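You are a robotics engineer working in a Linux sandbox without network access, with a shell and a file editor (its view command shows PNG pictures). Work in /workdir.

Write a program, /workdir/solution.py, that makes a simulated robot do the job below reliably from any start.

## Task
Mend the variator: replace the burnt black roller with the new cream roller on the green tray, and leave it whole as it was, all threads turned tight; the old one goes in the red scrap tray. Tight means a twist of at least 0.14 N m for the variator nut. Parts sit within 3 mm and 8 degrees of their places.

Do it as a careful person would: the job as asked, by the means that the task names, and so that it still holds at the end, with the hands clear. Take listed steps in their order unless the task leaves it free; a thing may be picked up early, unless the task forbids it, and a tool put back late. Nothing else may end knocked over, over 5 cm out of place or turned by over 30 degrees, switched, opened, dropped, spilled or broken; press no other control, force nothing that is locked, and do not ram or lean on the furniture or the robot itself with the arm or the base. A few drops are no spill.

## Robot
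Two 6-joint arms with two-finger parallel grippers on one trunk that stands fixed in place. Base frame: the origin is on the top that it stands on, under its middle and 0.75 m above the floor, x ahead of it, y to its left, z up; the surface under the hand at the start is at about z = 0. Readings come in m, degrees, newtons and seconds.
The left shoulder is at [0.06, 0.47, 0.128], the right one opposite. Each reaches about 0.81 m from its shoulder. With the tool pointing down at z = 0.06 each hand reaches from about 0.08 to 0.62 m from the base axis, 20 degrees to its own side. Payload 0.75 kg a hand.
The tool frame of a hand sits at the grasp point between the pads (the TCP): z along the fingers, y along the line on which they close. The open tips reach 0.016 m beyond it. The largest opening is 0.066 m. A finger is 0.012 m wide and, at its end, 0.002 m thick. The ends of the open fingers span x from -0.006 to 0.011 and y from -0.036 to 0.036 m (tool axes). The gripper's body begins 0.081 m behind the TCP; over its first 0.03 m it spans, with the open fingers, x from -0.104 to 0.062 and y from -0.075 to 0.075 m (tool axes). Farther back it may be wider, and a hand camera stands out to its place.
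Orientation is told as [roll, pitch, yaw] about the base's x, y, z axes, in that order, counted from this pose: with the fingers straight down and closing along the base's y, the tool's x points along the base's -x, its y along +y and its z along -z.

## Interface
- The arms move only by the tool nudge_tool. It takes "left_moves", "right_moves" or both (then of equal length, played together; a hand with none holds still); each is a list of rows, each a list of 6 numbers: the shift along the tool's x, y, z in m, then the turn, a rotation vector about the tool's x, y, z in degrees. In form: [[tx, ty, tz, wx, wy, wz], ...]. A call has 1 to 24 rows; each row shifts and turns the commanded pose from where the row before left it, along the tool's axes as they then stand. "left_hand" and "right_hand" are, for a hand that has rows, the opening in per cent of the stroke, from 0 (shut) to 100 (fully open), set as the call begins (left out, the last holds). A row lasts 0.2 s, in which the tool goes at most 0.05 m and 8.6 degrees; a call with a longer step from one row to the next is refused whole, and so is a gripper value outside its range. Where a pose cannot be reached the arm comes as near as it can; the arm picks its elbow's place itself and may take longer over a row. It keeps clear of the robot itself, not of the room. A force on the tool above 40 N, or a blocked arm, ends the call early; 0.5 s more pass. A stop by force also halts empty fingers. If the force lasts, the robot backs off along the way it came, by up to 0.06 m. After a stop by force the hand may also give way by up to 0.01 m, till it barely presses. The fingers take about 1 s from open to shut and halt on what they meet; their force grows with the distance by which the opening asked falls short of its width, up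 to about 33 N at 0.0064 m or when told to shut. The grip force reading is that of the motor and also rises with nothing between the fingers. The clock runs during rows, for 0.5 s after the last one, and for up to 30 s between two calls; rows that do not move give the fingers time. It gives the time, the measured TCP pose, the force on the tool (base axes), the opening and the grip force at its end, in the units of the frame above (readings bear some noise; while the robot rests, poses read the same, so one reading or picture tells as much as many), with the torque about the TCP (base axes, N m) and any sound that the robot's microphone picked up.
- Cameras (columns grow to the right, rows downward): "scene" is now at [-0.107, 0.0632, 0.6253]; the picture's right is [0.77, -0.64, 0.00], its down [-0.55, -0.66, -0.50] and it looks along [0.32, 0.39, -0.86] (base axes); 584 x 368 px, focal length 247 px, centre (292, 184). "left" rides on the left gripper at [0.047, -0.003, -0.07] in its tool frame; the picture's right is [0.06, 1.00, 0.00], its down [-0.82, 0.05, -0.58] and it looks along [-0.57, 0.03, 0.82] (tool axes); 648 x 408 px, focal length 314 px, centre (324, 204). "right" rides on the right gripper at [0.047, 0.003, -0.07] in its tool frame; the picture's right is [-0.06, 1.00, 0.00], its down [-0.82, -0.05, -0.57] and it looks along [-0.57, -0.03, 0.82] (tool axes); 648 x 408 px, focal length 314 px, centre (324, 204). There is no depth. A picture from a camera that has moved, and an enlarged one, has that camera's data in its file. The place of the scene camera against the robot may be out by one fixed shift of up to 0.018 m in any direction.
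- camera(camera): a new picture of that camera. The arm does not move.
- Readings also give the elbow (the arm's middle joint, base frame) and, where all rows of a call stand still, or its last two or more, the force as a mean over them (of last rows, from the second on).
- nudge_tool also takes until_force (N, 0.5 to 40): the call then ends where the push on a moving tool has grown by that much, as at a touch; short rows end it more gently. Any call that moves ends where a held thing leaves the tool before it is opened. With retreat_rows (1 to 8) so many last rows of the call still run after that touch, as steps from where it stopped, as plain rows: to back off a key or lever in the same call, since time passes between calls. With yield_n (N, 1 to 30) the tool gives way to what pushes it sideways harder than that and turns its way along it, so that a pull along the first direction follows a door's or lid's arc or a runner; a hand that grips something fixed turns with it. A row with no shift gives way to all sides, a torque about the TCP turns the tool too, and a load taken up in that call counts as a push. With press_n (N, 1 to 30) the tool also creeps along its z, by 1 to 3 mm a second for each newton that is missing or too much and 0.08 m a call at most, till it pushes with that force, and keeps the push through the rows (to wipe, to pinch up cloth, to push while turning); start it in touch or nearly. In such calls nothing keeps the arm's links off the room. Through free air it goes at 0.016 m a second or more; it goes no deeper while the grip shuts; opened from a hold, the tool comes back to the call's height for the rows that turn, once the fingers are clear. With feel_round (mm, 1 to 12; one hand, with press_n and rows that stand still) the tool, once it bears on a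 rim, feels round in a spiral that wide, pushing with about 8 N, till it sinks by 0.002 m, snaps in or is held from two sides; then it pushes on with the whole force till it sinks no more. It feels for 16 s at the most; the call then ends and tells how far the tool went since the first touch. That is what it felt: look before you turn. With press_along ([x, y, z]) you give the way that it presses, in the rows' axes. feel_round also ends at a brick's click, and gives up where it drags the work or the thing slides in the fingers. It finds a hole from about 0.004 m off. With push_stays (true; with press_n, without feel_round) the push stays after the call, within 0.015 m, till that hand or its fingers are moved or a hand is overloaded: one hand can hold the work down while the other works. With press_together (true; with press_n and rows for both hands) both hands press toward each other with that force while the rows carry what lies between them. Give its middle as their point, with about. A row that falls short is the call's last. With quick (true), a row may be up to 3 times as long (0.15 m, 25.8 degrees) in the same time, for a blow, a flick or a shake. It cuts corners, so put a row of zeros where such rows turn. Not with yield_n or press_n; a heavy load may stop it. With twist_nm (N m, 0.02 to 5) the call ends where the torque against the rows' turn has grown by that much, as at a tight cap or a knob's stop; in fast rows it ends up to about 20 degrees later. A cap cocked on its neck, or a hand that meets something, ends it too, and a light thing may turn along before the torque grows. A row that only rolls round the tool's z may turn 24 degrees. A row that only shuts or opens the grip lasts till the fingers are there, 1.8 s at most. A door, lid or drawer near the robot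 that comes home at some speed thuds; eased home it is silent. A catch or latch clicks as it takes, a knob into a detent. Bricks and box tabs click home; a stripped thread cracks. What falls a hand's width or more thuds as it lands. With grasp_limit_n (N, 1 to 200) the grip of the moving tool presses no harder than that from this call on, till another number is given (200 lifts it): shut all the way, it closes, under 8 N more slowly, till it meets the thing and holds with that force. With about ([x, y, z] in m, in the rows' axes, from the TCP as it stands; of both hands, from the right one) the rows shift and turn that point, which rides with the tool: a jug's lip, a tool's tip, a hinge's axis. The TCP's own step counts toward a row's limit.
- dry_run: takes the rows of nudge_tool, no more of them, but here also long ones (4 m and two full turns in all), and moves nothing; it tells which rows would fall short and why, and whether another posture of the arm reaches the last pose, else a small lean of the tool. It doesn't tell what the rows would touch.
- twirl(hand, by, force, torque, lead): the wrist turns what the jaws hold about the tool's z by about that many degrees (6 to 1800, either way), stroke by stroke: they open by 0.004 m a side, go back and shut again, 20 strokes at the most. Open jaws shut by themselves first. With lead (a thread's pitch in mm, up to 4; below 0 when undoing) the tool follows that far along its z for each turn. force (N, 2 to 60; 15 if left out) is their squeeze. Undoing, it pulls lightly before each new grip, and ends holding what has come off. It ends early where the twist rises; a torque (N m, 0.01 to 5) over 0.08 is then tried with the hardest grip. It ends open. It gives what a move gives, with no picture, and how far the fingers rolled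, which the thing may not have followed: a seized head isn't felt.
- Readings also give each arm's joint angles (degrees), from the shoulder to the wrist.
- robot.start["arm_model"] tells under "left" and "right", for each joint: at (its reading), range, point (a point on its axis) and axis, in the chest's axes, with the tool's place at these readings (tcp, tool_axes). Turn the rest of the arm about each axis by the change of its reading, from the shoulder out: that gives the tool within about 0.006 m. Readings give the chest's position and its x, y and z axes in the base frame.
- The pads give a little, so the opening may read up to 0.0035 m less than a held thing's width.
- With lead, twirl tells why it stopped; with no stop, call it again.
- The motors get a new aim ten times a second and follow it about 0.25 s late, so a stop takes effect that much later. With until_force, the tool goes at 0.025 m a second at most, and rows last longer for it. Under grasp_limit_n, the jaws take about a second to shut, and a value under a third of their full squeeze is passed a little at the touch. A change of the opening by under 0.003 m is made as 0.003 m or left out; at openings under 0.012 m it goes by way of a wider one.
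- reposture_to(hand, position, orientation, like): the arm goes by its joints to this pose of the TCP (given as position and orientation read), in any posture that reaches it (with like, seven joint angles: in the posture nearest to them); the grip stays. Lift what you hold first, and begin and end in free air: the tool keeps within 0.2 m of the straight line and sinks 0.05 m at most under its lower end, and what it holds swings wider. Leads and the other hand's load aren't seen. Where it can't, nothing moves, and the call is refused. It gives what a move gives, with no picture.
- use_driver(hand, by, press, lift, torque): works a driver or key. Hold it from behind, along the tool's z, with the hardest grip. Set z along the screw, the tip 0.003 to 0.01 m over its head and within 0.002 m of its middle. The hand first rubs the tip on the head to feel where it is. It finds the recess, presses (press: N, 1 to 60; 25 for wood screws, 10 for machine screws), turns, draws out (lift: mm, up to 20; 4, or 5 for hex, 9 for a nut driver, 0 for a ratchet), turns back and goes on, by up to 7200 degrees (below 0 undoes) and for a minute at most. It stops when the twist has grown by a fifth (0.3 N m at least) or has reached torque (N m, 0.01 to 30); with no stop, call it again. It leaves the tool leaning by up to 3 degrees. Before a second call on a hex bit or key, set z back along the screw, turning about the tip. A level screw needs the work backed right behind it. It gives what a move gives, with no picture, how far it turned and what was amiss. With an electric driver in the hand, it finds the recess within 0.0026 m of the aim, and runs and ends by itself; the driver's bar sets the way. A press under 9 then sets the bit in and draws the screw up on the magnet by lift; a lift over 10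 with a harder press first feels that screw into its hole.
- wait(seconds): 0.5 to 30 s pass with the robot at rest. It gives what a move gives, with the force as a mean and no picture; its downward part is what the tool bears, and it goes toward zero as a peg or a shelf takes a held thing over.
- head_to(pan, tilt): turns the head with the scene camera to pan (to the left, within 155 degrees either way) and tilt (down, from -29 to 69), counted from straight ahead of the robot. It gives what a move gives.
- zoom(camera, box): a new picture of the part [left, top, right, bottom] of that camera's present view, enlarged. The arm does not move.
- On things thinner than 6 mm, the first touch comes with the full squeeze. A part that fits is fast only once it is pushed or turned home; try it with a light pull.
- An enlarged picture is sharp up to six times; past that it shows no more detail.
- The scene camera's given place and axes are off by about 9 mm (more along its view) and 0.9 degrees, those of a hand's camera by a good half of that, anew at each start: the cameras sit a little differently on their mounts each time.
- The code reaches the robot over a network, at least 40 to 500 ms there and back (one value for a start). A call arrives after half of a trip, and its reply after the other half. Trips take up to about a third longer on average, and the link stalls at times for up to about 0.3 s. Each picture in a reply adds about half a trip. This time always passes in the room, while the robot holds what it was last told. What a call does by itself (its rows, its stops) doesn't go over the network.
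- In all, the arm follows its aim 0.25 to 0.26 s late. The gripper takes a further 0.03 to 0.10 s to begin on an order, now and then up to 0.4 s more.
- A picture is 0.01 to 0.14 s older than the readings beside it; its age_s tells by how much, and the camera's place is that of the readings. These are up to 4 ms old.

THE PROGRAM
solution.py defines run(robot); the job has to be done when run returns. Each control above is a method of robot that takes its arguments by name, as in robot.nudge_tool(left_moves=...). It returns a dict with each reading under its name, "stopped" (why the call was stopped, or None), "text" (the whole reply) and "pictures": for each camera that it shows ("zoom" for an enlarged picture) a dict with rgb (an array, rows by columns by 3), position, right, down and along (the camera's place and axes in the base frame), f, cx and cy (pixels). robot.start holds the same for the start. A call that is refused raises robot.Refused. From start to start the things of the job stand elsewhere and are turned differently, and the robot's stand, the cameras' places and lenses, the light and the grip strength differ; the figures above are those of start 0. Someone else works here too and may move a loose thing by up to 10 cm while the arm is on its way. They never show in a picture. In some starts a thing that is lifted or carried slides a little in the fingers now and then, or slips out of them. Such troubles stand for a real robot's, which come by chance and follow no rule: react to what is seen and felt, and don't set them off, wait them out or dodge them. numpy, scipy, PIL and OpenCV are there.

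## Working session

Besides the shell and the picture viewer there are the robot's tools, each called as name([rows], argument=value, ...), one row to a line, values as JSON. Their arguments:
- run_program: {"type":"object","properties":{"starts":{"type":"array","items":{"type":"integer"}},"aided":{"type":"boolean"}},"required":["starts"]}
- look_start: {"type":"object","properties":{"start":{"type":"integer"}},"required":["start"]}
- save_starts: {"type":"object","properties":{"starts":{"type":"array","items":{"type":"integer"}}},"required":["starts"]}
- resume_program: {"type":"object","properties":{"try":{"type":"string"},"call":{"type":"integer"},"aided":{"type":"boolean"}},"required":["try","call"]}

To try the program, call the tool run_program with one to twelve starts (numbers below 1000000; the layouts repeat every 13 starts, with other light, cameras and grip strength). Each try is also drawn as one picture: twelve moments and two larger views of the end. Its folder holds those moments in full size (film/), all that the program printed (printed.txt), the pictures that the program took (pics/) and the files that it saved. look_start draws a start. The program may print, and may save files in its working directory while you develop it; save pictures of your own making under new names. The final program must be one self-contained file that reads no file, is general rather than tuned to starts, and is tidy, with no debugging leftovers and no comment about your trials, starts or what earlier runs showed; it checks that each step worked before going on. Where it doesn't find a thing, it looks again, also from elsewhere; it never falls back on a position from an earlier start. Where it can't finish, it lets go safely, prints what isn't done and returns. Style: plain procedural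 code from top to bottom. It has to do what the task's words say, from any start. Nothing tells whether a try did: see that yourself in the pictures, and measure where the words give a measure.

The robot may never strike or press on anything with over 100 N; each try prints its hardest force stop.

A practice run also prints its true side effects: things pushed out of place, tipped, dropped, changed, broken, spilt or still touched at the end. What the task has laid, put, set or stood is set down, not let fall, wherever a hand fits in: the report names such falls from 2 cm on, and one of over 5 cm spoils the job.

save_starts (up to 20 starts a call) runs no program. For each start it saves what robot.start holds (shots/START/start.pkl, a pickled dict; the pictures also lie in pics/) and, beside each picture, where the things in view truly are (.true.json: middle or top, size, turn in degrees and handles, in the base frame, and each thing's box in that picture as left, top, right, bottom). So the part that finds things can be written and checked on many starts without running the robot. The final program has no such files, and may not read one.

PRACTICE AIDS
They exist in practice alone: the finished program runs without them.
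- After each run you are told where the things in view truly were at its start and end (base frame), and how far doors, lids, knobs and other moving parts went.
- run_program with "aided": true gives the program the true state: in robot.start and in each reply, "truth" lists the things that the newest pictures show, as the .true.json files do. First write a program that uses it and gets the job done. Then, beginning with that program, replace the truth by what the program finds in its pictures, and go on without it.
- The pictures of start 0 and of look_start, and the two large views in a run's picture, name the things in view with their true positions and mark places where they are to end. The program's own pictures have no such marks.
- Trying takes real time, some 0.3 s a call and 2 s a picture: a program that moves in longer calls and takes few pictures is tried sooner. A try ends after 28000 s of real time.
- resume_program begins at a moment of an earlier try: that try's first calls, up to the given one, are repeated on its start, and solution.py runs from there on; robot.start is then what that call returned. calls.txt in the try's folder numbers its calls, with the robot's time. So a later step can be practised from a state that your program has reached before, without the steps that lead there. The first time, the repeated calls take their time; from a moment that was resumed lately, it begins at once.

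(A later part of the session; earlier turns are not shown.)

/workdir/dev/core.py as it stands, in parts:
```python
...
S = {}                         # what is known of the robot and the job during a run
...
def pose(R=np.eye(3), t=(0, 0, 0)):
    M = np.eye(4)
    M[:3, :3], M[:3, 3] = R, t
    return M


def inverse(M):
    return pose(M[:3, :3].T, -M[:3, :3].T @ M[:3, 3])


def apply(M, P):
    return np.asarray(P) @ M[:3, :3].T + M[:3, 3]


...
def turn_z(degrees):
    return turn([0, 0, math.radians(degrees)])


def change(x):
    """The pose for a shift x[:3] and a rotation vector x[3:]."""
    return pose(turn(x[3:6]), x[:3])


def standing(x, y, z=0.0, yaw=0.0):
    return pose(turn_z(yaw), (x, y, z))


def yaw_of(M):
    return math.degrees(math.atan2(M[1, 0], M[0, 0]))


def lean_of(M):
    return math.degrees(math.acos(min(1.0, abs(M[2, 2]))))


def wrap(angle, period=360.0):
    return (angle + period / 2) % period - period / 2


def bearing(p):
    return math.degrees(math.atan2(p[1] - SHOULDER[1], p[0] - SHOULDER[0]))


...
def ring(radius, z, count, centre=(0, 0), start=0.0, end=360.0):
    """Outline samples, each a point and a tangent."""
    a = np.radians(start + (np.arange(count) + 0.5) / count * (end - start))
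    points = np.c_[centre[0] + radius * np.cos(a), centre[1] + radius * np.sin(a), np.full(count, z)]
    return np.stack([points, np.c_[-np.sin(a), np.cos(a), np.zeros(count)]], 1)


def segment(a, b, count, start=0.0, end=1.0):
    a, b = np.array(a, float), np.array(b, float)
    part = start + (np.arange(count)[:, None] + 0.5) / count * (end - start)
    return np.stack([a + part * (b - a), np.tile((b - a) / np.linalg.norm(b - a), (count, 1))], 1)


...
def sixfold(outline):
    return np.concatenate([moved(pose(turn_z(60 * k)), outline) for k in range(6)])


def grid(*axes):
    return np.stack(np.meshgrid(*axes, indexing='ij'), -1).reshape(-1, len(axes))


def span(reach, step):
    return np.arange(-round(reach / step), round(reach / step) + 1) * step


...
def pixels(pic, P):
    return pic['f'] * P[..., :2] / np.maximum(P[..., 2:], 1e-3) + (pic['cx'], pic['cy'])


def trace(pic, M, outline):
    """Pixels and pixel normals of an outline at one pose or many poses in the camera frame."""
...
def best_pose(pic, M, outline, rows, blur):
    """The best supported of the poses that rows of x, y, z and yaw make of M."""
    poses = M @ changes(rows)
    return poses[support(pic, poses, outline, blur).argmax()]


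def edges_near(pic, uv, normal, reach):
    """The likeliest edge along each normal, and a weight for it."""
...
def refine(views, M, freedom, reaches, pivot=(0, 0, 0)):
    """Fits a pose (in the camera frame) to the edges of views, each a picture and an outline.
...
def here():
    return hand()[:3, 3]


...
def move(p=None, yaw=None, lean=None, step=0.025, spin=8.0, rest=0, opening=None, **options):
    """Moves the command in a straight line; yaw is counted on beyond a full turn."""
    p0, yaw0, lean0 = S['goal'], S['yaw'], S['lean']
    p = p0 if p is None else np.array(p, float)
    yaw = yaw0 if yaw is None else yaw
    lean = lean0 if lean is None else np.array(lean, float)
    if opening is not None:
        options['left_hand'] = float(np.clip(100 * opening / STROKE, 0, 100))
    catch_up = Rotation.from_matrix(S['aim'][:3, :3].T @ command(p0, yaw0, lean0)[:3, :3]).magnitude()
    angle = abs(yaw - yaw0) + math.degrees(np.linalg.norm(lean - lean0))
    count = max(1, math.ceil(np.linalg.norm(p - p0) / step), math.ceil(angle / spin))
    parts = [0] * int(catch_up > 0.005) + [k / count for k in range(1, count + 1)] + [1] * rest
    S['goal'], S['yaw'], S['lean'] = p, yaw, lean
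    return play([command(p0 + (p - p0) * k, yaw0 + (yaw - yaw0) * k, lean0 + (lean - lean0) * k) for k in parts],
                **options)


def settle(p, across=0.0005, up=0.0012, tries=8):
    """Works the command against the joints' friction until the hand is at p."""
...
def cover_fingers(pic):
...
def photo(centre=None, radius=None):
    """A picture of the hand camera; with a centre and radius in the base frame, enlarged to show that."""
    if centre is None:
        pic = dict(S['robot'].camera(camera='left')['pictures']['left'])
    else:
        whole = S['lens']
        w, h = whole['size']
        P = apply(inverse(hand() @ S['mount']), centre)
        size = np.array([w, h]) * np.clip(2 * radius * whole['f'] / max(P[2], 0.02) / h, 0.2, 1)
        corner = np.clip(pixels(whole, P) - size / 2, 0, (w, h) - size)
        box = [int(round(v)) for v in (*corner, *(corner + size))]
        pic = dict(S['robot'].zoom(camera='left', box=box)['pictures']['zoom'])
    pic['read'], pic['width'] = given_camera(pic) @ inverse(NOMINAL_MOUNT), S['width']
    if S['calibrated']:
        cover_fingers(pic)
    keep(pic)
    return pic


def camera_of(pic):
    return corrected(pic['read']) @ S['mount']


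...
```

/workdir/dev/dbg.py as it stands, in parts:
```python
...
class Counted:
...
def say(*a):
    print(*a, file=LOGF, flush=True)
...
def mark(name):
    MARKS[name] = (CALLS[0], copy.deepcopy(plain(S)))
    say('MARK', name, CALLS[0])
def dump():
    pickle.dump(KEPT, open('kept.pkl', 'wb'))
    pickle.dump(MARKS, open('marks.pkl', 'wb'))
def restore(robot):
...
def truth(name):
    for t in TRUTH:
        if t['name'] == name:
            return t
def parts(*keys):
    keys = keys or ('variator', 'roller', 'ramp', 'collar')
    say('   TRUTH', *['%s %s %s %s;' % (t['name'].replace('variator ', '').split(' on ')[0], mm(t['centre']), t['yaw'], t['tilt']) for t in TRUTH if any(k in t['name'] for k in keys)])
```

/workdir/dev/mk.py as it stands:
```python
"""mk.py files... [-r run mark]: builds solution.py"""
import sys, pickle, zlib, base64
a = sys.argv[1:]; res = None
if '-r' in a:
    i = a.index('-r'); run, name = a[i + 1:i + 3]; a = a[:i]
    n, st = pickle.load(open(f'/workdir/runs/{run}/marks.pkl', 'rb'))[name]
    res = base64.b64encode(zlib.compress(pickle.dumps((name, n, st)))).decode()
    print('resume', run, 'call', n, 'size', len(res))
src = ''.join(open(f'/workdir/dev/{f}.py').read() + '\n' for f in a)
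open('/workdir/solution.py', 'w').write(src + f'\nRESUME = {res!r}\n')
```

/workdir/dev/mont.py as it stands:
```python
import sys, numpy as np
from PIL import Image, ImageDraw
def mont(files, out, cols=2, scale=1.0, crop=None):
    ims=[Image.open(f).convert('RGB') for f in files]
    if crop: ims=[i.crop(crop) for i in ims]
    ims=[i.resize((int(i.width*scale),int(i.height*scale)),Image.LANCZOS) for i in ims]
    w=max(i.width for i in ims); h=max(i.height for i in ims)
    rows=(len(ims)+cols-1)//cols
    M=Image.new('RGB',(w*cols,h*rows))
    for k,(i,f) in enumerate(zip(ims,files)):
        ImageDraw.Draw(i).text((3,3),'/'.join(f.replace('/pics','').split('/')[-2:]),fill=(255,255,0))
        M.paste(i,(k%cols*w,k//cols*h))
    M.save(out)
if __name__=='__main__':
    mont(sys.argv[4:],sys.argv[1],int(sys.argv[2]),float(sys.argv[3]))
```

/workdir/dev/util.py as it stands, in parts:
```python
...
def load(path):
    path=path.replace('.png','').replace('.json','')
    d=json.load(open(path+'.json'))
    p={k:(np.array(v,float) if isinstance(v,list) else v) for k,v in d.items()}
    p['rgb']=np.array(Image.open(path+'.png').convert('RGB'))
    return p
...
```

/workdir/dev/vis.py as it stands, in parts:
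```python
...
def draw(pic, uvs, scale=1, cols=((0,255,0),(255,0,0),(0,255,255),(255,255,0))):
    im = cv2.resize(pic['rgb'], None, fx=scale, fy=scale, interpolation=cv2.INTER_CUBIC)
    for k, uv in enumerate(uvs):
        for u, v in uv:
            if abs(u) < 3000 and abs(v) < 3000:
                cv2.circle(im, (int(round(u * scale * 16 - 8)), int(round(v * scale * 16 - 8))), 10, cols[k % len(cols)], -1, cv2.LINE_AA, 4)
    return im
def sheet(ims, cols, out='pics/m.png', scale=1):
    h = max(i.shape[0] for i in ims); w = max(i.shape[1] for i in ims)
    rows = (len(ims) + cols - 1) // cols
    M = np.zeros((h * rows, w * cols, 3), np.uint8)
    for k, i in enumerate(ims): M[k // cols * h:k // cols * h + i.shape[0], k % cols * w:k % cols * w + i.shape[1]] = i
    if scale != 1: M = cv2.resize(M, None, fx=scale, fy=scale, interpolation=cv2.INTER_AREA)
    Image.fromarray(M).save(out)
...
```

```bash
cd /workdir; P=runs/009_start0/pics; python dev/mont.py pics/m.png 2 1.0 $P/223_left.png $P/224_zoom.png $P/210_left.png $P/213_left.png; python dev/mont.py pics/m2.png 3 0.75 $P/164_left.png $P/167_left.png $P/174_left.png $P/177_zoom.png $P/186_left.png $P/189_left.png $P/199_left.png $P/202_zoom.png $P/219_left.png
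```

```text
(no output)
```

View /workdir/pics/m.png

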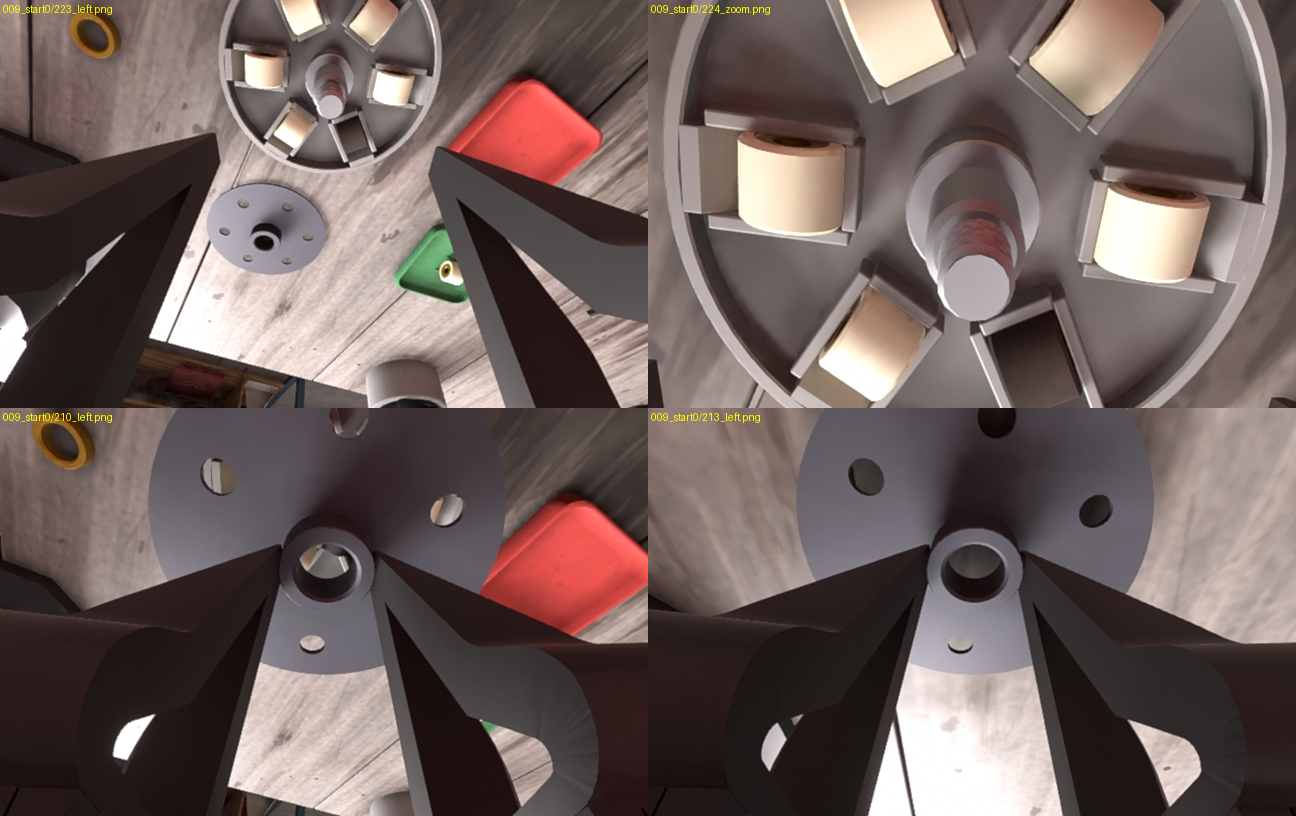

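View /workdir/pics/m2.png

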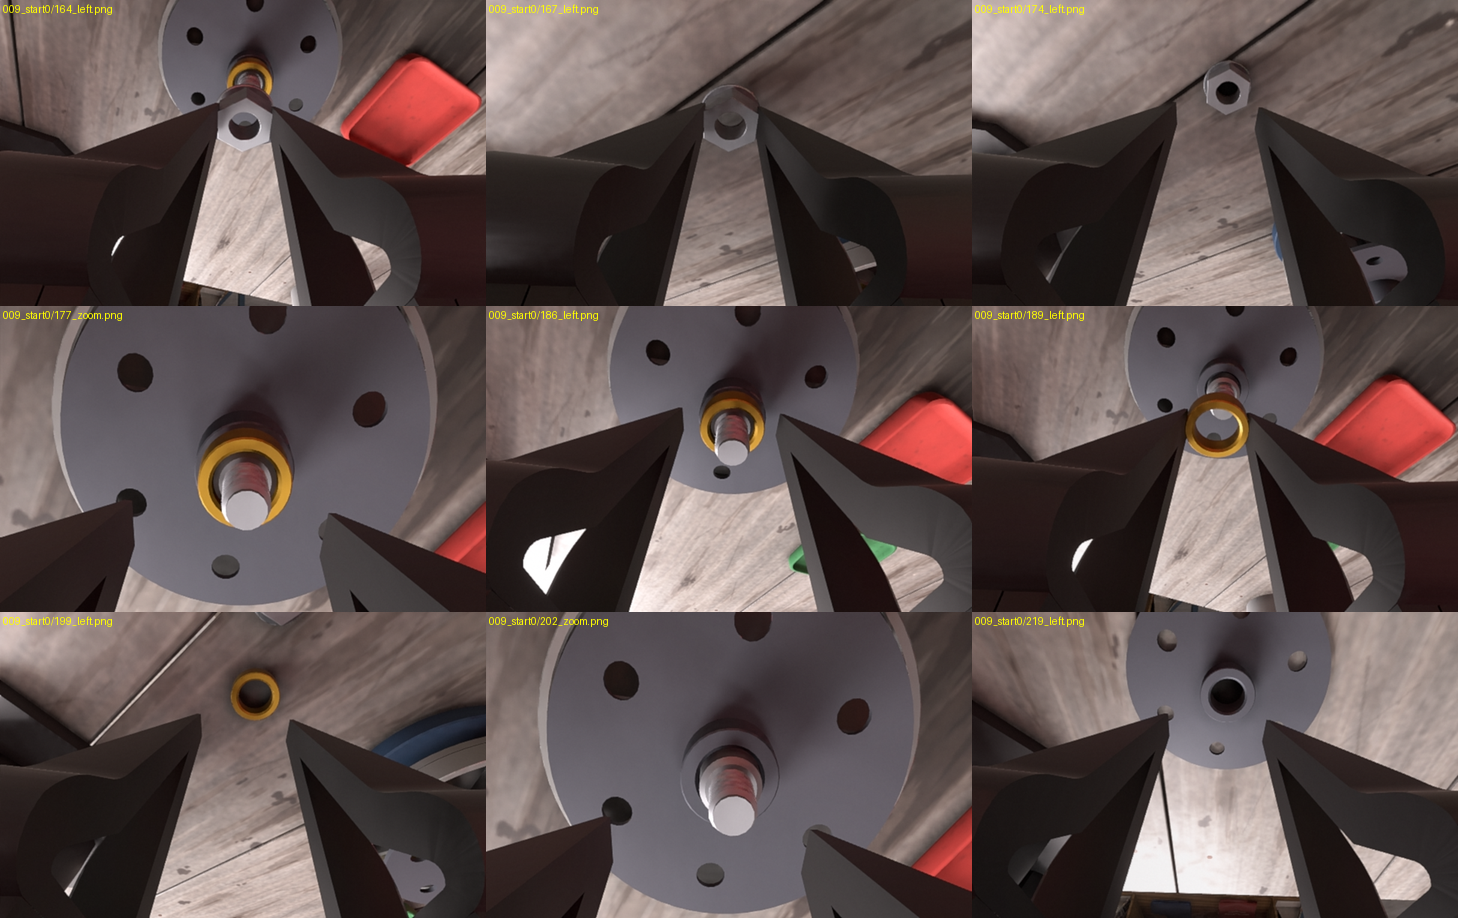

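```bash
cd /workdir; python - <<'EOF'
s=open('/workdir/dev/core.py').read()
s=s.replace("""    count = max(1, math.ceil(np.linalg.norm(p - p0) / step), math.ceil(angle / spin))
""","""    count = max(1, math.ceil(np.linalg.norm(p - p0) / step), math.ceil(angle / spin))
""")
open('/workdir/dev/core.py','w').write(s)
s=open('/workdir/dev/dbg.py').read()
s=s.replace("l[:150]","l[:400]")
open('/workdir/dev/dbg.py','w').write(s)
EOF
cat > dev/x4.py <<'EOF'
def run(robot):
    robot = Counted(robot)
    try:
        restore(robot)
        V = S['V']
        b = bearing(V[:2, 3])
        for yaw, z in ((-120, 0.125), (-60, 0.125), (0, 0.125), (60, 0.125), (120, 0.11)):
            move((*V[:2, 3], z), b + yaw, opening=0.066)
            photo(); photo(apply(V, (0, 0, 0.04)), 0.04)
        # lower oblique views
        for yaw in (120, 90):
            d = turn_z(b + yaw)[:, 0]
            move(np.array((*V[:2, 3], 0.11)) - d * 0.05, b + yaw, lean=np.cross([0, 0, -1], d) * 0.4)
            photo(); photo(apply(V, (0, 0, 0.04)), 0.04)
        move((*V[:2, 3], 0.13), lean=(0, 0, 0))
        r = truth('burnt black roller')
        c = np.array(r['centre']) + (0.0014, 0.002, 0)
        y = -129 + 180
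        move((*c[:2], 0.12), y, opening=0.026)
        photo()
        move((*c[:2], 0.075)); settle(np.array((*c[:2], 0.07)))
        photo(); photo(c, 0.02)
        mark('over black')
        move(S['goal'] - (0, 0, 0.02), step=0.002, until_force=6)
        photo(); photo(c, 0.02)
    finally:
        dump()
EOF
python dev/mk.py core dbg x0 x4 -r 009_start0 'plate parked'; sed -n '183,188p' runs/009_start0/calls.txt
```

```text
resume 009_start0 call 186 size 3484
183 275.1 s nudge_tool
184 276.3 s nudge_tool
185 276.6 s camera
186 278.3 s nudge_tool
187 280.5 s nudge_tool
188 280.9 s camera
```

resume_program(try="009_start0", call=186, aided=true)

```text
start 0: the program ran to its end; ended at 313 s after 33 calls; force stops 0; side effects: none; picture: runs/010_start0/film.png
truly, at the start (base frame, m): variator pulley on its stand middle [0.315, 0.287, 0.045], turned -69.0 degrees; cream roller middle [0.209, 0.096, 0.014], turned -172.0 degrees; ramp plate middle [0.315, 0.287, 0.057], turned -69.0 degrees; spacer collar middle [0.315, 0.287, 0.069], turned -69.0 degrees; variator nut middle [0.315, 0.287, 0.08], turned -69.0 degrees; scrap top [0.326, 0.139, 0.004], turned -93.0 degrees; clutch pressure plate middle [0.49, -0.328, 0.017], turned -80.0 degrees; cardboard scrap middle [0.53, -0.541, 0.001], turned -90.0 degrees; blue flat screwdriver middle [0.545, -0.361, 0.009], turned 93.0 degrees; worn brake shoe middle [0.475, -0.31, 0.013], turned 38.0 degrees; emery stick middle [0.394, -0.27, 0.003], turned 8.0 degrees; gear lever middle [0.629, -0.365, 0.026], turned -88.0 degrees; primary gear middle [0.666, -0.446, 0.059], turned -12.0 degrees; starter motor middle [0.661, -0.363, 0.036], turned -117.0 degrees; clutch plate middle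 [0.618, -0.29, 0.039], turned -72.0 degrees; float bowl middle [0.425, -0.187, 0.018], turned -120.0 degrees
truly, at the end (base frame, m): variator pulley on its stand middle [0.315, 0.287, 0.045], turned -69.0 degrees; cream roller middle [0.35, 0.281, 0.04], turned -9.0 degrees; cream roller middle [0.302, 0.32, 0.04], turned 111.0 degrees; cream roller middle [0.28, 0.293, 0.04], turned 171.0 degrees; cream roller middle [0.209, 0.096, 0.014], turned -172.0 degrees; ramp plate middle [0.161, 0.267, 0.007], turned -97.0 degrees; spacer collar middle [0.264, 0.418, 0.005], turned -49.0 degrees; variator nut middle [0.287, 0.457, 0.007], turned 82.0 degrees; burnt black roller middle [0.292, 0.259, 0.04], turned -129.0 degrees; scrap top [0.326, 0.139, 0.004], turned -93.0 degrees; red scrap tray middle [0.326, 0.139, 0.009], turned -93.0 degrees; green tray middle [0.209, 0.096, 0.006], turned -85.0 degrees; steel brake shoe middle [0.517, 0.22, 0.051], turned 45.0 degrees; clutch pressure plate middle [0.49, -0.328, 0.017], turned -80.0 degrees; ignition coil middle [0.524, 0.168, 0.037], turned -128.0 degrees; cardboard scrap middle [0.53, -0.541, 0.001], turned -90.0 degrees
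```

```bash
cd /workdir; dev/L 010_start0 460 | grep -v PIC | tail -8; python - <<'EOF'
import pickle
for r in ('009','010'):
  for k in pickle.load(open(f'/workdir/runs/{r}_start0/kept.pkl','rb')):
    print(k['index'],k['clock'],[(t['name'][-6:],t['centre'][:2],t['yaw']) for t in k['truth'] if t['name'] in('variator nut','spacer collar','ramp plate')])
EOF
P=runs/010_start0/pics; ls $P | grep png; python dev/mont.py pics/m.png 2 1.0 $(ls $P/*zoom.png | tail -6)
```

```text
  #208 t=301.8 at [315.8, 289.4, 130.7] slack [0.6, -0.2, -0.7] yaw 54.8/-0.5 lean 1.3 F [2.1, -1.1, -0.8] Tz -0.01 w 0.0659 0.0
  #209 t=303.0 at [294.7, 260.5, 126.7] slack [-1.3, 0.5, -6.7] yaw 51.0/-0.2 lean 0.8 F [0.5, -1.4, 1.5] Tz 0.0 w 0.026 0.1
  #211 t=304.8 at [294.4, 260.5, 82.2] slack [-1.0, 0.5, -7.2] yaw 51.0/-0.4 lean 0.9 F [0.4, 0.1, 1.2] Tz 0.0 w 0.026 0.0
  #212 t=305.8 at [294.3, 260.7, 74.0] slack [-1.8, 0.8, -7.5] yaw 51.0/-0.4 lean 0.9 F [-0.5, 0.2, 1.3] Tz 0.01 w 0.026 0.1
  #213 t=306.8 at [293.6, 261.5, 71.5] slack [-1.9, 0.2, -7.8] yaw 51.0/-0.3 lean 0.9 F [0.1, -0.2, 1.2] Tz 0.01 w 0.026 0.0
  #214 t=307.9 at [293.5, 261.2, 71.0] slack [-2.0, 0.1, -8.3] yaw 51.0/-0.2 lean 0.9 F [0.7, -0.1, 1.8] Tz -0.01 w 0.026 0.1
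MARK over black 216
  #217 t=312.1 at [293.6, 259.4, 51.1] slack [-2.1, 1.9, -8.4] yaw 51.0/-0.2 lean 0.8 F [0.5, -0.5, 1.2] Tz 0.02 w 0.026 0.0
0 210.8 [(' plate', [0.315, 0.287], -69.0), ('collar', [0.315, 0.287], -69.0), ('or nut', [0.312, 0.289], 51.0)]
1 215.3 [(' plate', [0.315, 0.287], -69.0), ('or nut', [0.3, 0.447], 82.0)]
2 222.3 [(' plate', [0.315, 0.287], -69.0), ('or nut', [0.298, 0.449], 82.0)]
3 226.4 [(' plate', [0.315, 0.287], -69.0), ('collar', [0.315, 0.287], -69.0), ('or nut', [0.298, 0.449], 82.0)]
4 235.3 [(' plate', [0.315, 0.287], -69.0), ('collar', [0.315, 0.287], -69.0), ('or nut', [0.298, 0.449], 82.0)]
5 239.7 [(' plate', [0.315, 0.287], -69.0), ('collar', [0.313, 0.289], -70.0), ('or nut', [0.298, 0.449], 82.0)]
6 243.8 [(' plate', [0.315, 0.287], -69.0), ('collar', [0.261, 0.421], -50.0), ('or nut', [0.298, 0.449], 82.0)]
7 250.9 [(' plate', [0.315, 0.287], -69.0), ('collar', [0.262, 0.421], -51.0), ('or nut', [0.298, 0.449], 82.0)]
8 255.0 [(' plate', [0.315, 0.287], -69.0), ('collar', [0.262, 0.421], -51.0), ('or nut', [0.298, 0.449], 82.0)]
9 260.0 [(' plate', [0.315, 0.287], -69.0), ('collar', [0.262, 0.421], -51.0), ('or nut', [0.298, 0.449], 82.0)]
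10 264.8 [(' plate', [0.311, 0.29], -70.0), ('collar', [0.262, 0.421], -51.0), ('or nut', [0.298, 0.449], 82.0)]
11 269.1 [(' plate', [0.161, 0.27], -97.0), ('or nut', [0.298, 0.449], 82.0)]
12 276.3 [(' plate', [0.16, 0.268], -97.0), ('or nut', [0.298, 0.449], 82.0)]
13 280.5 [(' plate', [0.16, 0.268], -97.0), ('collar', [0.262, 0.421], -51.0), ('or nut', [0.298, 0.449], 82.0)]
14 280.5 [(' plate', [0.16, 0.268], -97.0), ('collar', [0.262, 0.421], -51.0), ('or nut', [0.298, 0.449], 82.0)]
0 280.2 [(' plate', [0.161, 0.267], -97.0), ('collar', [0.264, 0.418], -49.0), ('or nut', [0.287, 0.457], 82.0)]
1 280.2 [(' plate', [0.161, 0.267], -97.0), ('collar', [0.264, 0.418], -49.0), ('or nut', [0.287, 0.457], 82.0)]
2 283.7 [(' plate', [0.161, 0.267], -97.0), ('collar', [0.264, 0.418], -49.0), ('or nut', [0.287, 0.457], 82.0)]
3 283.7 [(' plate', [0.161, 0.267], -97.0), ('collar', [0.264, 0.418], -49.0), ('or nut', [0.287, 0.457], 82.0)]
4 287.1 [(' plate', [0.161, 0.267], -97.0), ('collar', [0.264, 0.418], -49.0), ('or nut', [0.287, 0.457], 82.0)]
5 287.1 [(' plate', [0.161, 0.267], -97.0), ('collar', [0.264, 0.418], -49.0), ('or nut', [0.287, 0.457], 82.0)]
6 290.4 [(' plate', [0.161, 0.267], -97.0), ('collar', [0.264, 0.418], -49.0), ('or nut', [0.287, 0.457], 82.0)]
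7 290.4 [(' plate', [0.161, 0.267], -97.0), ('collar', [0.264, 0.418], -49.0), ('or nut', [0.287, 0.457], 82.0)]
8 293.9 [(' plate', [0.161, 0.267], -97.0), ('collar', [0.264, 0.418], -49.0), ('or nut', [0.287, 0.457], 82.0)]
9 293.9 [(' plate', [0.161, 0.267], -97.0), ('collar', [0.264, 0.418], -49.0), ('or nut', [0.287, 0.457], 82.0)]
10 296.4 [(' plate', [0.161, 0.267], -97.0), ('collar', [0.264, 0.418], -49.0), ('or nut', [0.287, 0.457], 82.0)]
11 296.4 [(' plate', [0.161, 0.267], -97.0), ('collar', [0.264, 0.418], -49.0), ('or nut', [0.287, 0.457], 82.0)]
12 299.4 [(' plate', [0.161, 0.267], -97.0), ('collar', [0.264, 0.418], -49.0), ('or nut', [0.287, 0.457], 82.0)]
13 299.4 [(' plate', [0.161, 0.267], -97.0), ('collar', [0.264, 0.418], -49.0), ('or nut', [0.287, 0.457], 82.0)]
14 303.0 [(' plate', [0.161, 0.267], -97.0), ('collar', [0.264, 0.418], -49.0), ('or nut', [0.287, 0.457], 82.0)]
15 307.9 [(' plate', [0.161, 0.267], -97.0), ('collar', [0.264, 0.418], -49.0), ('or nut', [0.287, 0.457], 82.0)]
16 307.9 [(' plate', [0.161, 0.267], -97.0), ('collar', [0.264, 0.418], -49.0), ('or nut', [0.287, 0.457], 82.0)]
17 312.1 [(' plate', [0.161, 0.267], -97.0), ('collar', [0.264, 0.418], -49.0), ('or nut', [0.287, 0.457], 82.0)]
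18 312.1 [(' plate', [0.161, 0.267], -97.0), ('collar', [0.264, 0.418], -49.0), ('or nut', [0.287, 0.457], 82.0)]
224_left.png
225_zoom.png
227_left.png
228_zoom.png
231_left.png
232_zoom.png
234_left.png
235_zoom.png
237_left.png
238_zoom.png
240_left.png
241_zoom.png
243_left.png
244_zoom.png
248_left.png
253_left.png
254_zoom.png
256_left.png
257_zoom.png
```

View /workdir/pics/m.png

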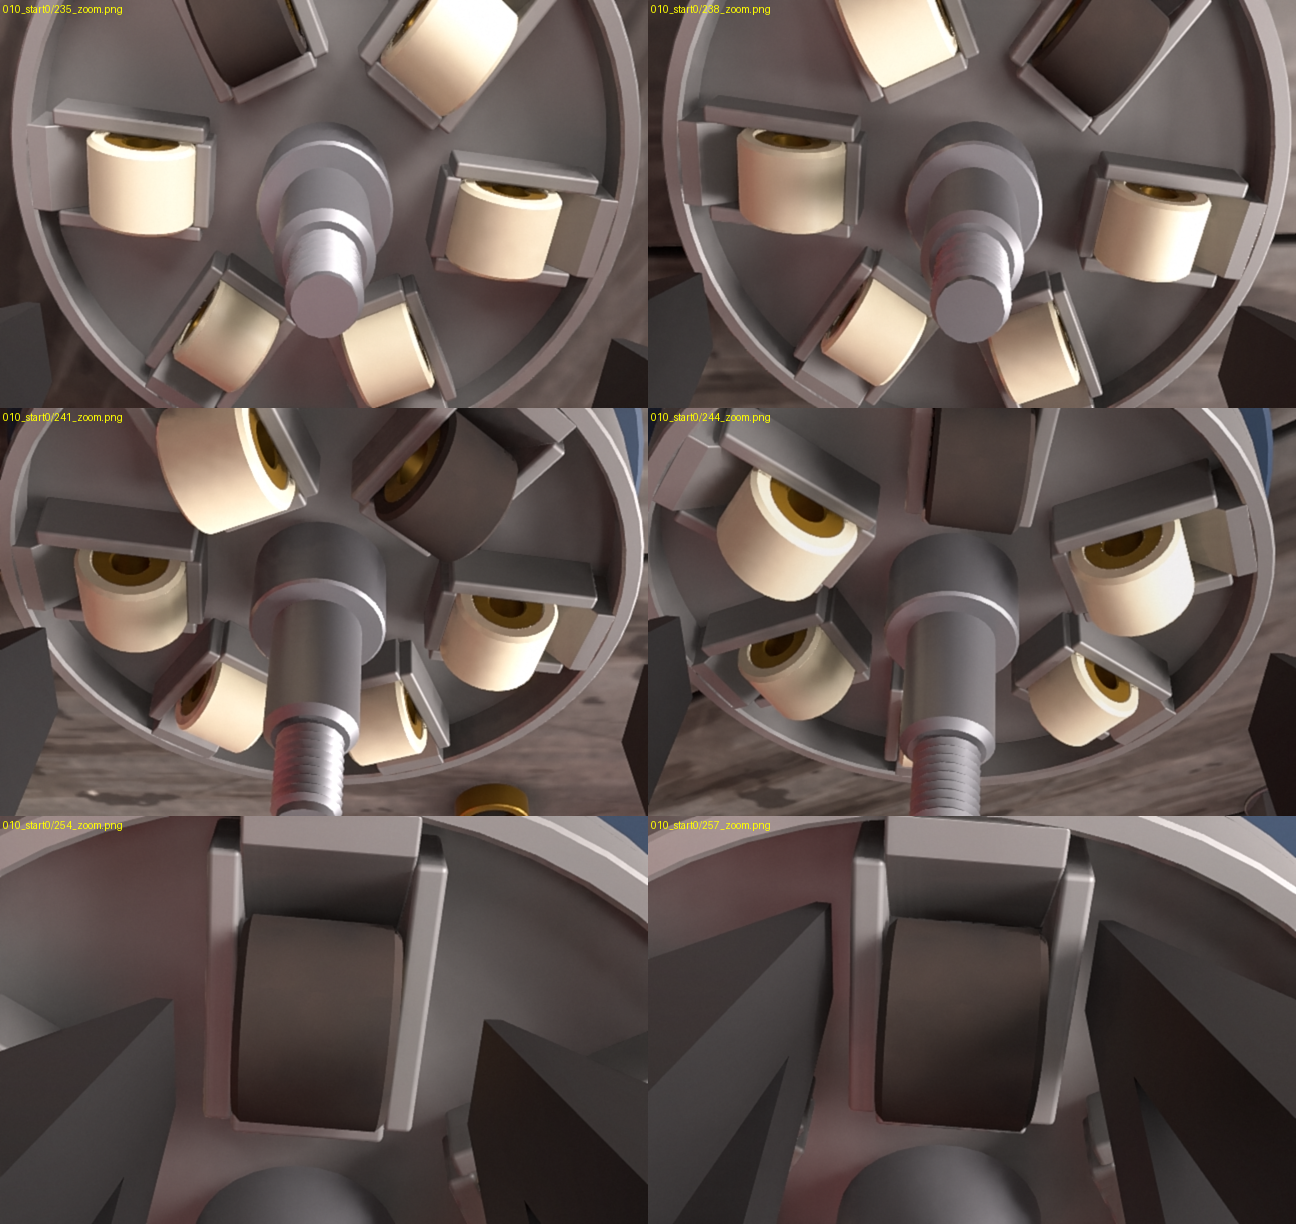

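```bash
cd /workdir/dev; cat > off.py <<'EOF'
"""offline helpers"""
import pickle, numpy as np, cv2
import core
from core import *
from vis import draw, sheet
def log(r): pass
def kept(run):
    return pickle.load(open(f'/workdir/runs/{run}/kept.pkl', 'rb'))
def use(pic):
    S.update(pic['state']); S['calibrated'] = True
    cover_fingers(pic)
    return pic
def tr(pic, name):
    return [t for t in pic['truth'] if t['name'] == name]
def overlay(pic, items, scale=1):
    return draw(pic, [trace(pic, M, o)[0] for M, o in items], scale)
def mm(v): return np.round(np.asarray(v) * 1000, 1).tolist()
def bundle(pics, poses, model, params, reaches=(6, 5, 4, 3, 2, 2), prior=0.002, fix=()):
    """model(params, pic, M) -> outline"""
    names = [k for k in params if k not in fix]; p0 = dict(params)
    for reach in reaches:
        found = []
        for pic, M in zip(pics, poses):
            o = model(params, pic, M); uv, n = trace(pic, M, o)
            q, w = edges_near(pic, uv, n, reach); found.append((n, q, w))
        def res(x):
            p = dict(params); p.update({k: params[k] + x[i] * 1e-3 for i, k in enumerate(names)})
            out = [[(p[k] - p0[k]) / prior for k in names]]
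            for j, (pic, M) in enumerate(zip(pics, poses)):
                d = x[len(names) + 6 * j:len(names) + 6 * j + 6]
                M2 = M @ pose(t=(0,0,.04)) @ change(d * 1e-3 * np.array([1,1,1,10,10,10])) @ pose(t=(0,0,-.04))
                n, q, w = found[j]
                out.append(((pixels(pic, apply(M2, model(p, pic, M)[:, 0])) - q) * n).sum(1) * np.sqrt(w))
                out.append(d * 0.3)
            return np.concatenate(out)
        x = least_squares(res, np.zeros(len(names) + 6 * len(pics)), loss='cauchy', f_scale=max(.5, reach / 4), max_nfev=6).x
        params = dict(params); params.update({k: params[k] + x[i] * 1e-3 for i, k in enumerate(names)})
        poses = [M @ pose(t=(0,0,.04)) @ change(x[len(names) + 6 * j:len(names) + 6 * j + 6] * 1e-3 * np.array([1,1,1,10,10,10])) @ pose(t=(0,0,-.04)) for j, M in enumerate(poses)]
    return params, poses
EOF
cat > t6.py <<'EOF'
from off import *
K = kept('010_start0')
V = standing(0.3164, 0.289, 0, -69.6)
P = dict(h=0.0385, yi=0.0083, yo=0.0113, x0=0.0245, x1=0.051, w0=0.0225, ri=0.056, ro=0.059, rh=0.042, br=0.012, bh=0.05, tr=0.0055, th=0.089)
def model(p, pic, M):
    pk = []
    for s in (-1, 1):
        pk += [segment((p['x0'], s * p['yo'], p['h']), (p['x1'], s * p['yo'], p['h']), 10, .1, .9)]
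        pk += [segment((p['x1'], s * p['yi'], p['h']), (p['x1'], s * p['yo'], p['h']), 2, .2, .8)]
        pk += [segment((p['x0'], s * p['yi'], p['h']), (p['x0'], s * p['yo'], p['h']), 2, .2, .8)]
    pk += [segment((p['w0'], -p['yi'], p['h']), (p['w0'], p['yi'], p['h']), 8, .1, .9)]
    return np.concatenate([sixfold(np.concatenate(pk)), ring(p['ri'], p['rh'], 90), ring(p['ro'], p['rh'], 90), ring(p['br'], p['bh'], 30), ring(p['tr'], p['th'], 24)])
if __name__ == '__main__':
    ims = []
    for i in (1, 5, 9, 11, 13, 16):
        pic = use(K[i]); M = inverse(camera_of(pic)) @ V
        ims.append(overlay(pic, [(M, model(P, pic, M))]))
    sheet(ims, 2, '../pics/m.png')
EOF
python t6.py
```

```text
(no output)
```

View /workdir/pics/m.png

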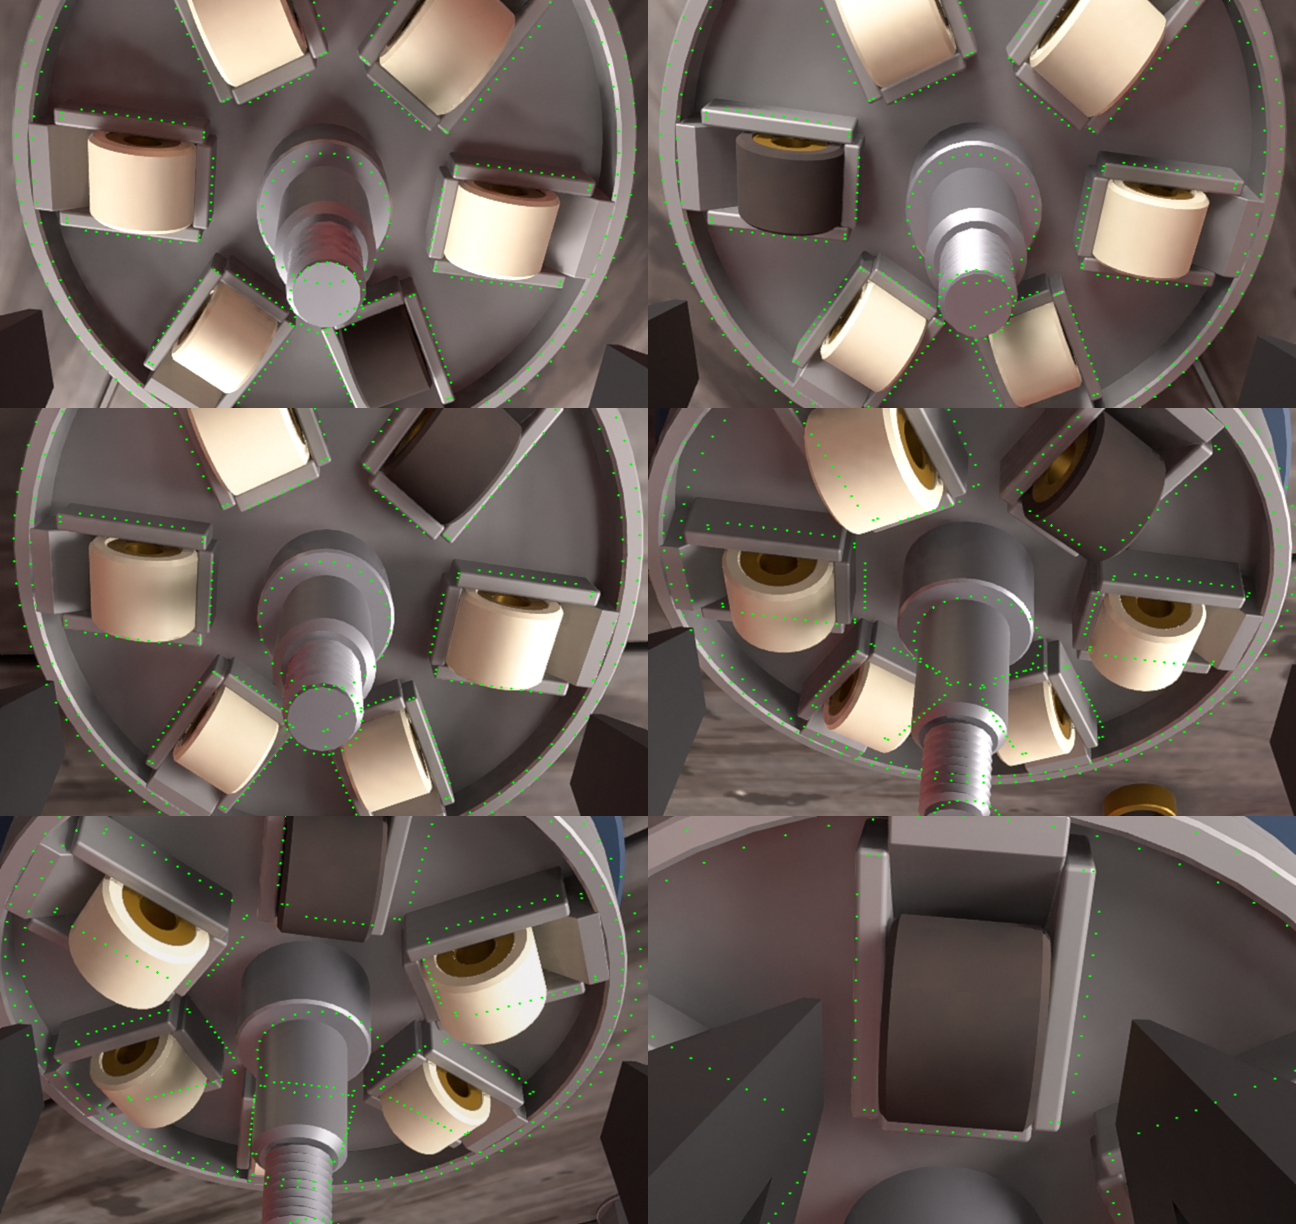

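```bash
cd /workdir/dev; cat > t6.py <<'EOF'
from off import *
K = kept('010_start0')
V = standing(0.3164, 0.289, 0, -69.6)
P = dict(h=0.0385, yi=0.0083, yo=0.0113, x0=0.0245, x1=0.051, w0=0.0225, ri=0.056, ro=0.059, rh=0.040, br=0.012, bh=0.05, tr=0.005, th=0.089, sr=0.008, sh=0.070, rr=0.036)
def solid(P):
    r = np.hypot(P[..., 0], P[..., 1]); z = P[..., 2]
    a = np.radians(wrap(np.degrees(np.arctan2(P[..., 1], P[..., 0])), 60))
    roller = (np.hypot(r * np.cos(a) - 0.036, z - 0.04) < 0.0105) & (np.abs(r * np.sin(a)) < 0.008)
    return roller | (r < 0.0065) & (z < 0.089) | (r < 0.0085) & (z < 0.072) | (r < 0.0125) & (z < 0.05)
def unhidden(outline, M):
    eye = inverse(M)[:3, 3]
    d = eye - outline[:, 0]; d /= np.linalg.norm(d, axis=1, keepdims=True)
    return ~solid(outline[:, None, 0] + d[:, None] * np.arange(0.003, 0.08, 0.002)[:, None]).any(1)
def full(p):
    pk = []
    for s in (-1, 1):
        pk += [segment((p['x0'], s * p['yo'], p['h']), (p['x1'], s * p['yo'], p['h']), 10, .1, .9)]
        pk += [segment((p['x0'], s * p['yi'], p['h']), (p['x1'], s * p['yi'], p['h']), 3, .8, .95)]
        pk += [segment((p['x1'], s * p['yi'], p['h']), (p['x1'], s * p['yo'], p['h']), 2, .2, .8)]
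        pk += [segment((p['x0'], s * p['yi'], p['h']), (p['x0'], s * p['yo'], p['h']), 2, .2, .8)]
    pk += [segment((p['w0'], -p['yi'], p['h']), (p['w0'], p['yi'], p['h']), 8, .1, .9)]
    return np.concatenate([sixfold(np.concatenate(pk)), ring(p['ri'], p['rh'], 90), ring(p['ro'], p['rh'], 90), ring(p['br'], p['bh'], 30), ring(p['tr'], p['th'], 40), ring(p['sr'], p['sh'], 20)])
cache = {}
def model(p, pic, M):
    key = (id(pic), M.tobytes())
    if key not in cache: cache[key] = unhidden(full(P), M)
    return full(p)[cache[key]]
if __name__ == '__main__':
    pics = [use(K[i]) for i in (1, 3, 5, 7, 9, 11, 13, 15, 17)]
    poses = []
    for pic in pics:
        M = inverse(camera_of(pic)) @ V
        o = model(P, pic, M)
        M = best_pose(pic, M, o[::3], grid(span(.004,.001), span(.004,.001), span(.003,.001), span(2,1)), 2.5)
        M, q = refine([(pic, o)], M, [.003]*3+[1,1,2], (6,5,4,3), (0,0,.04)); poses.append(M); print(q)
    p, poses = bundle(pics, poses, model, P, fix=('th',))
    print({k: round(v * 1000, 2) for k, v in p.items()})
    for pic, M in zip(pics, poses):
        W = camera_of(pic) @ M; print(mm(apply(W, (0,0,.04))), round(yaw_of(W), 2), round(lean_of(W), 2))
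    sheet([overlay(pic, [(M, model(p, pic, M))]) for pic, M in list(zip(pics, poses))[2:8]], 2, '../pics/m.png')
EOF
python t6.py
```

```text
0.4257066514756944
0.4059163006869229
0.3870872214988426
0.4000809896299696
0.4345053100585938
0.475557861328125
0.44836968974388147
0.5639698532392394
0.529274708002954
{'h': np.float64(40.06), 'yi': np.float64(7.94), 'yo': np.float64(10.68), 'x0': np.float64(23.92), 'x1': np.float64(51.47), 'w0': np.float64(22.44), 'ri': np.float64(55.77), 'ro': np.float64(59.33), 'rh': np.float64(41.04), 'br': np.float64(12.43), 'bh': np.float64(46.74), 'tr': np.float64(4.93), 'th': 89.0, 'sr': np.float64(8.43), 'sh': np.float64(70.17), 'rr': np.float64(36.0)}
[316.9, 289.5, 40.6] -69.58 0.25
[316.6, 289.7, 41.0] -69.55 0.25
[315.9, 289.7, 41.0] -69.56 0.54
[315.7, 289.3, 40.9] -69.53 0.58
[316.1, 288.7, 40.5] -69.63 0.56
[318.6, 286.7, 42.8] -69.25 0.13
[318.7, 286.5, 42.9] -69.36 0.37
[316.5, 288.0, 40.1] -69.99 0.64
[316.8, 287.7, 39.6] -70.23 0.62
```

View /workdir/pics/m.png

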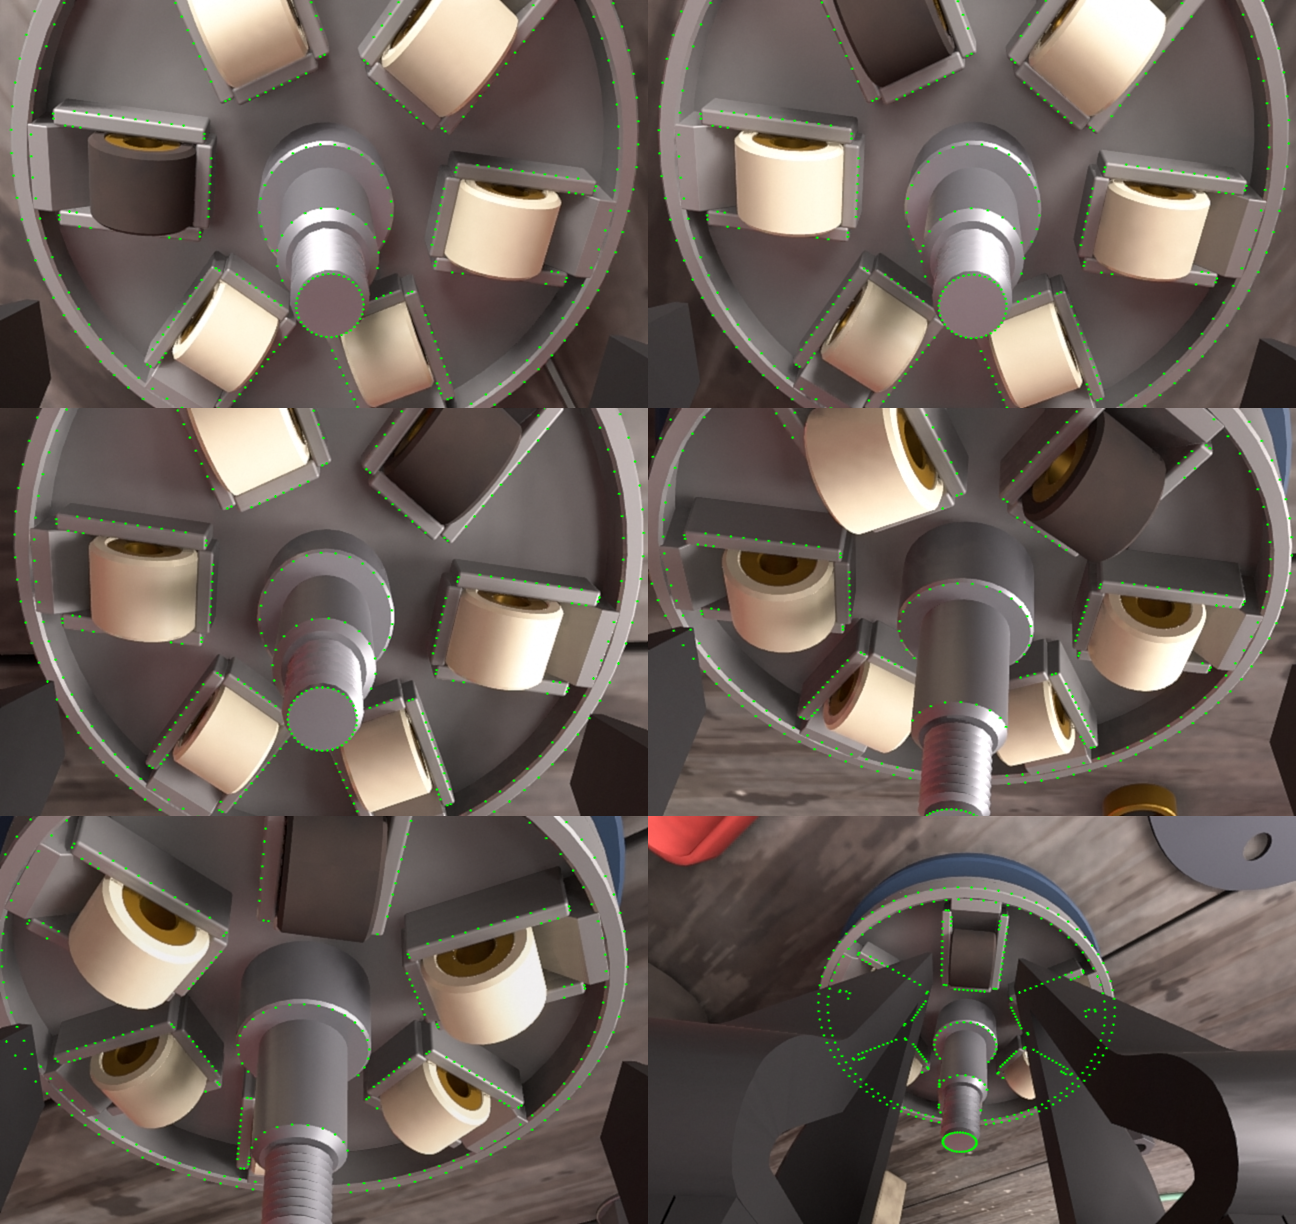

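```bash
cd /workdir; cat > dev/x5.py <<'EOF'
def run(robot):
    robot = Counted(robot)
    try:
        restore(robot)
        V = S['V']
        r = robot.dry_run(left_moves=[[0,0,0,0,0,0]]); say(r.keys(), r['text'])
        r = robot.dry_run(left_moves=[[2,0,0,0,0,0]]); say(r.keys(), r['text'])
        p0 = here().copy()
        move(p0 + (0, 0, 0.014), step=0.008); photo(here(), 0.03); parts('nut')
        y0 = S['yaw'] + 240
        move(yaw=y0, spin=20)
        for off in ((0, 0), (0.001, 0), (0, 0.002), (-0.003, 0), (0, 0)):
            say('OFFSET', off)
            p = p0 + (*off, 0.008)
            move(p + (0, 0, 0.004)); settle(p, 0.0003)
            move(S['goal'] - (0, 0, 0.018), step=0.002, until_force=7); parts('nut', 'pulley')
            say(S['reply']['text'])
            photo(here(), 0.03)
        mark('on tip')
        for k in range(6):
            move(S['goal'] - (0, 0, 0.0004), yaw=S['yaw'] - 40, spin=10); parts('nut', 'pulley')
        photo(here(), 0.03)
        move(S['goal'] + (0, 0, 0.012), step=0.002, until_force=7); parts('nut', 'pulley')
    finally:
        dump()
EOF
python dev/mk.py core dbg x0 x5 -r 008_start0 off
```

```text
resume 008_start0 call 132 size 1112
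```

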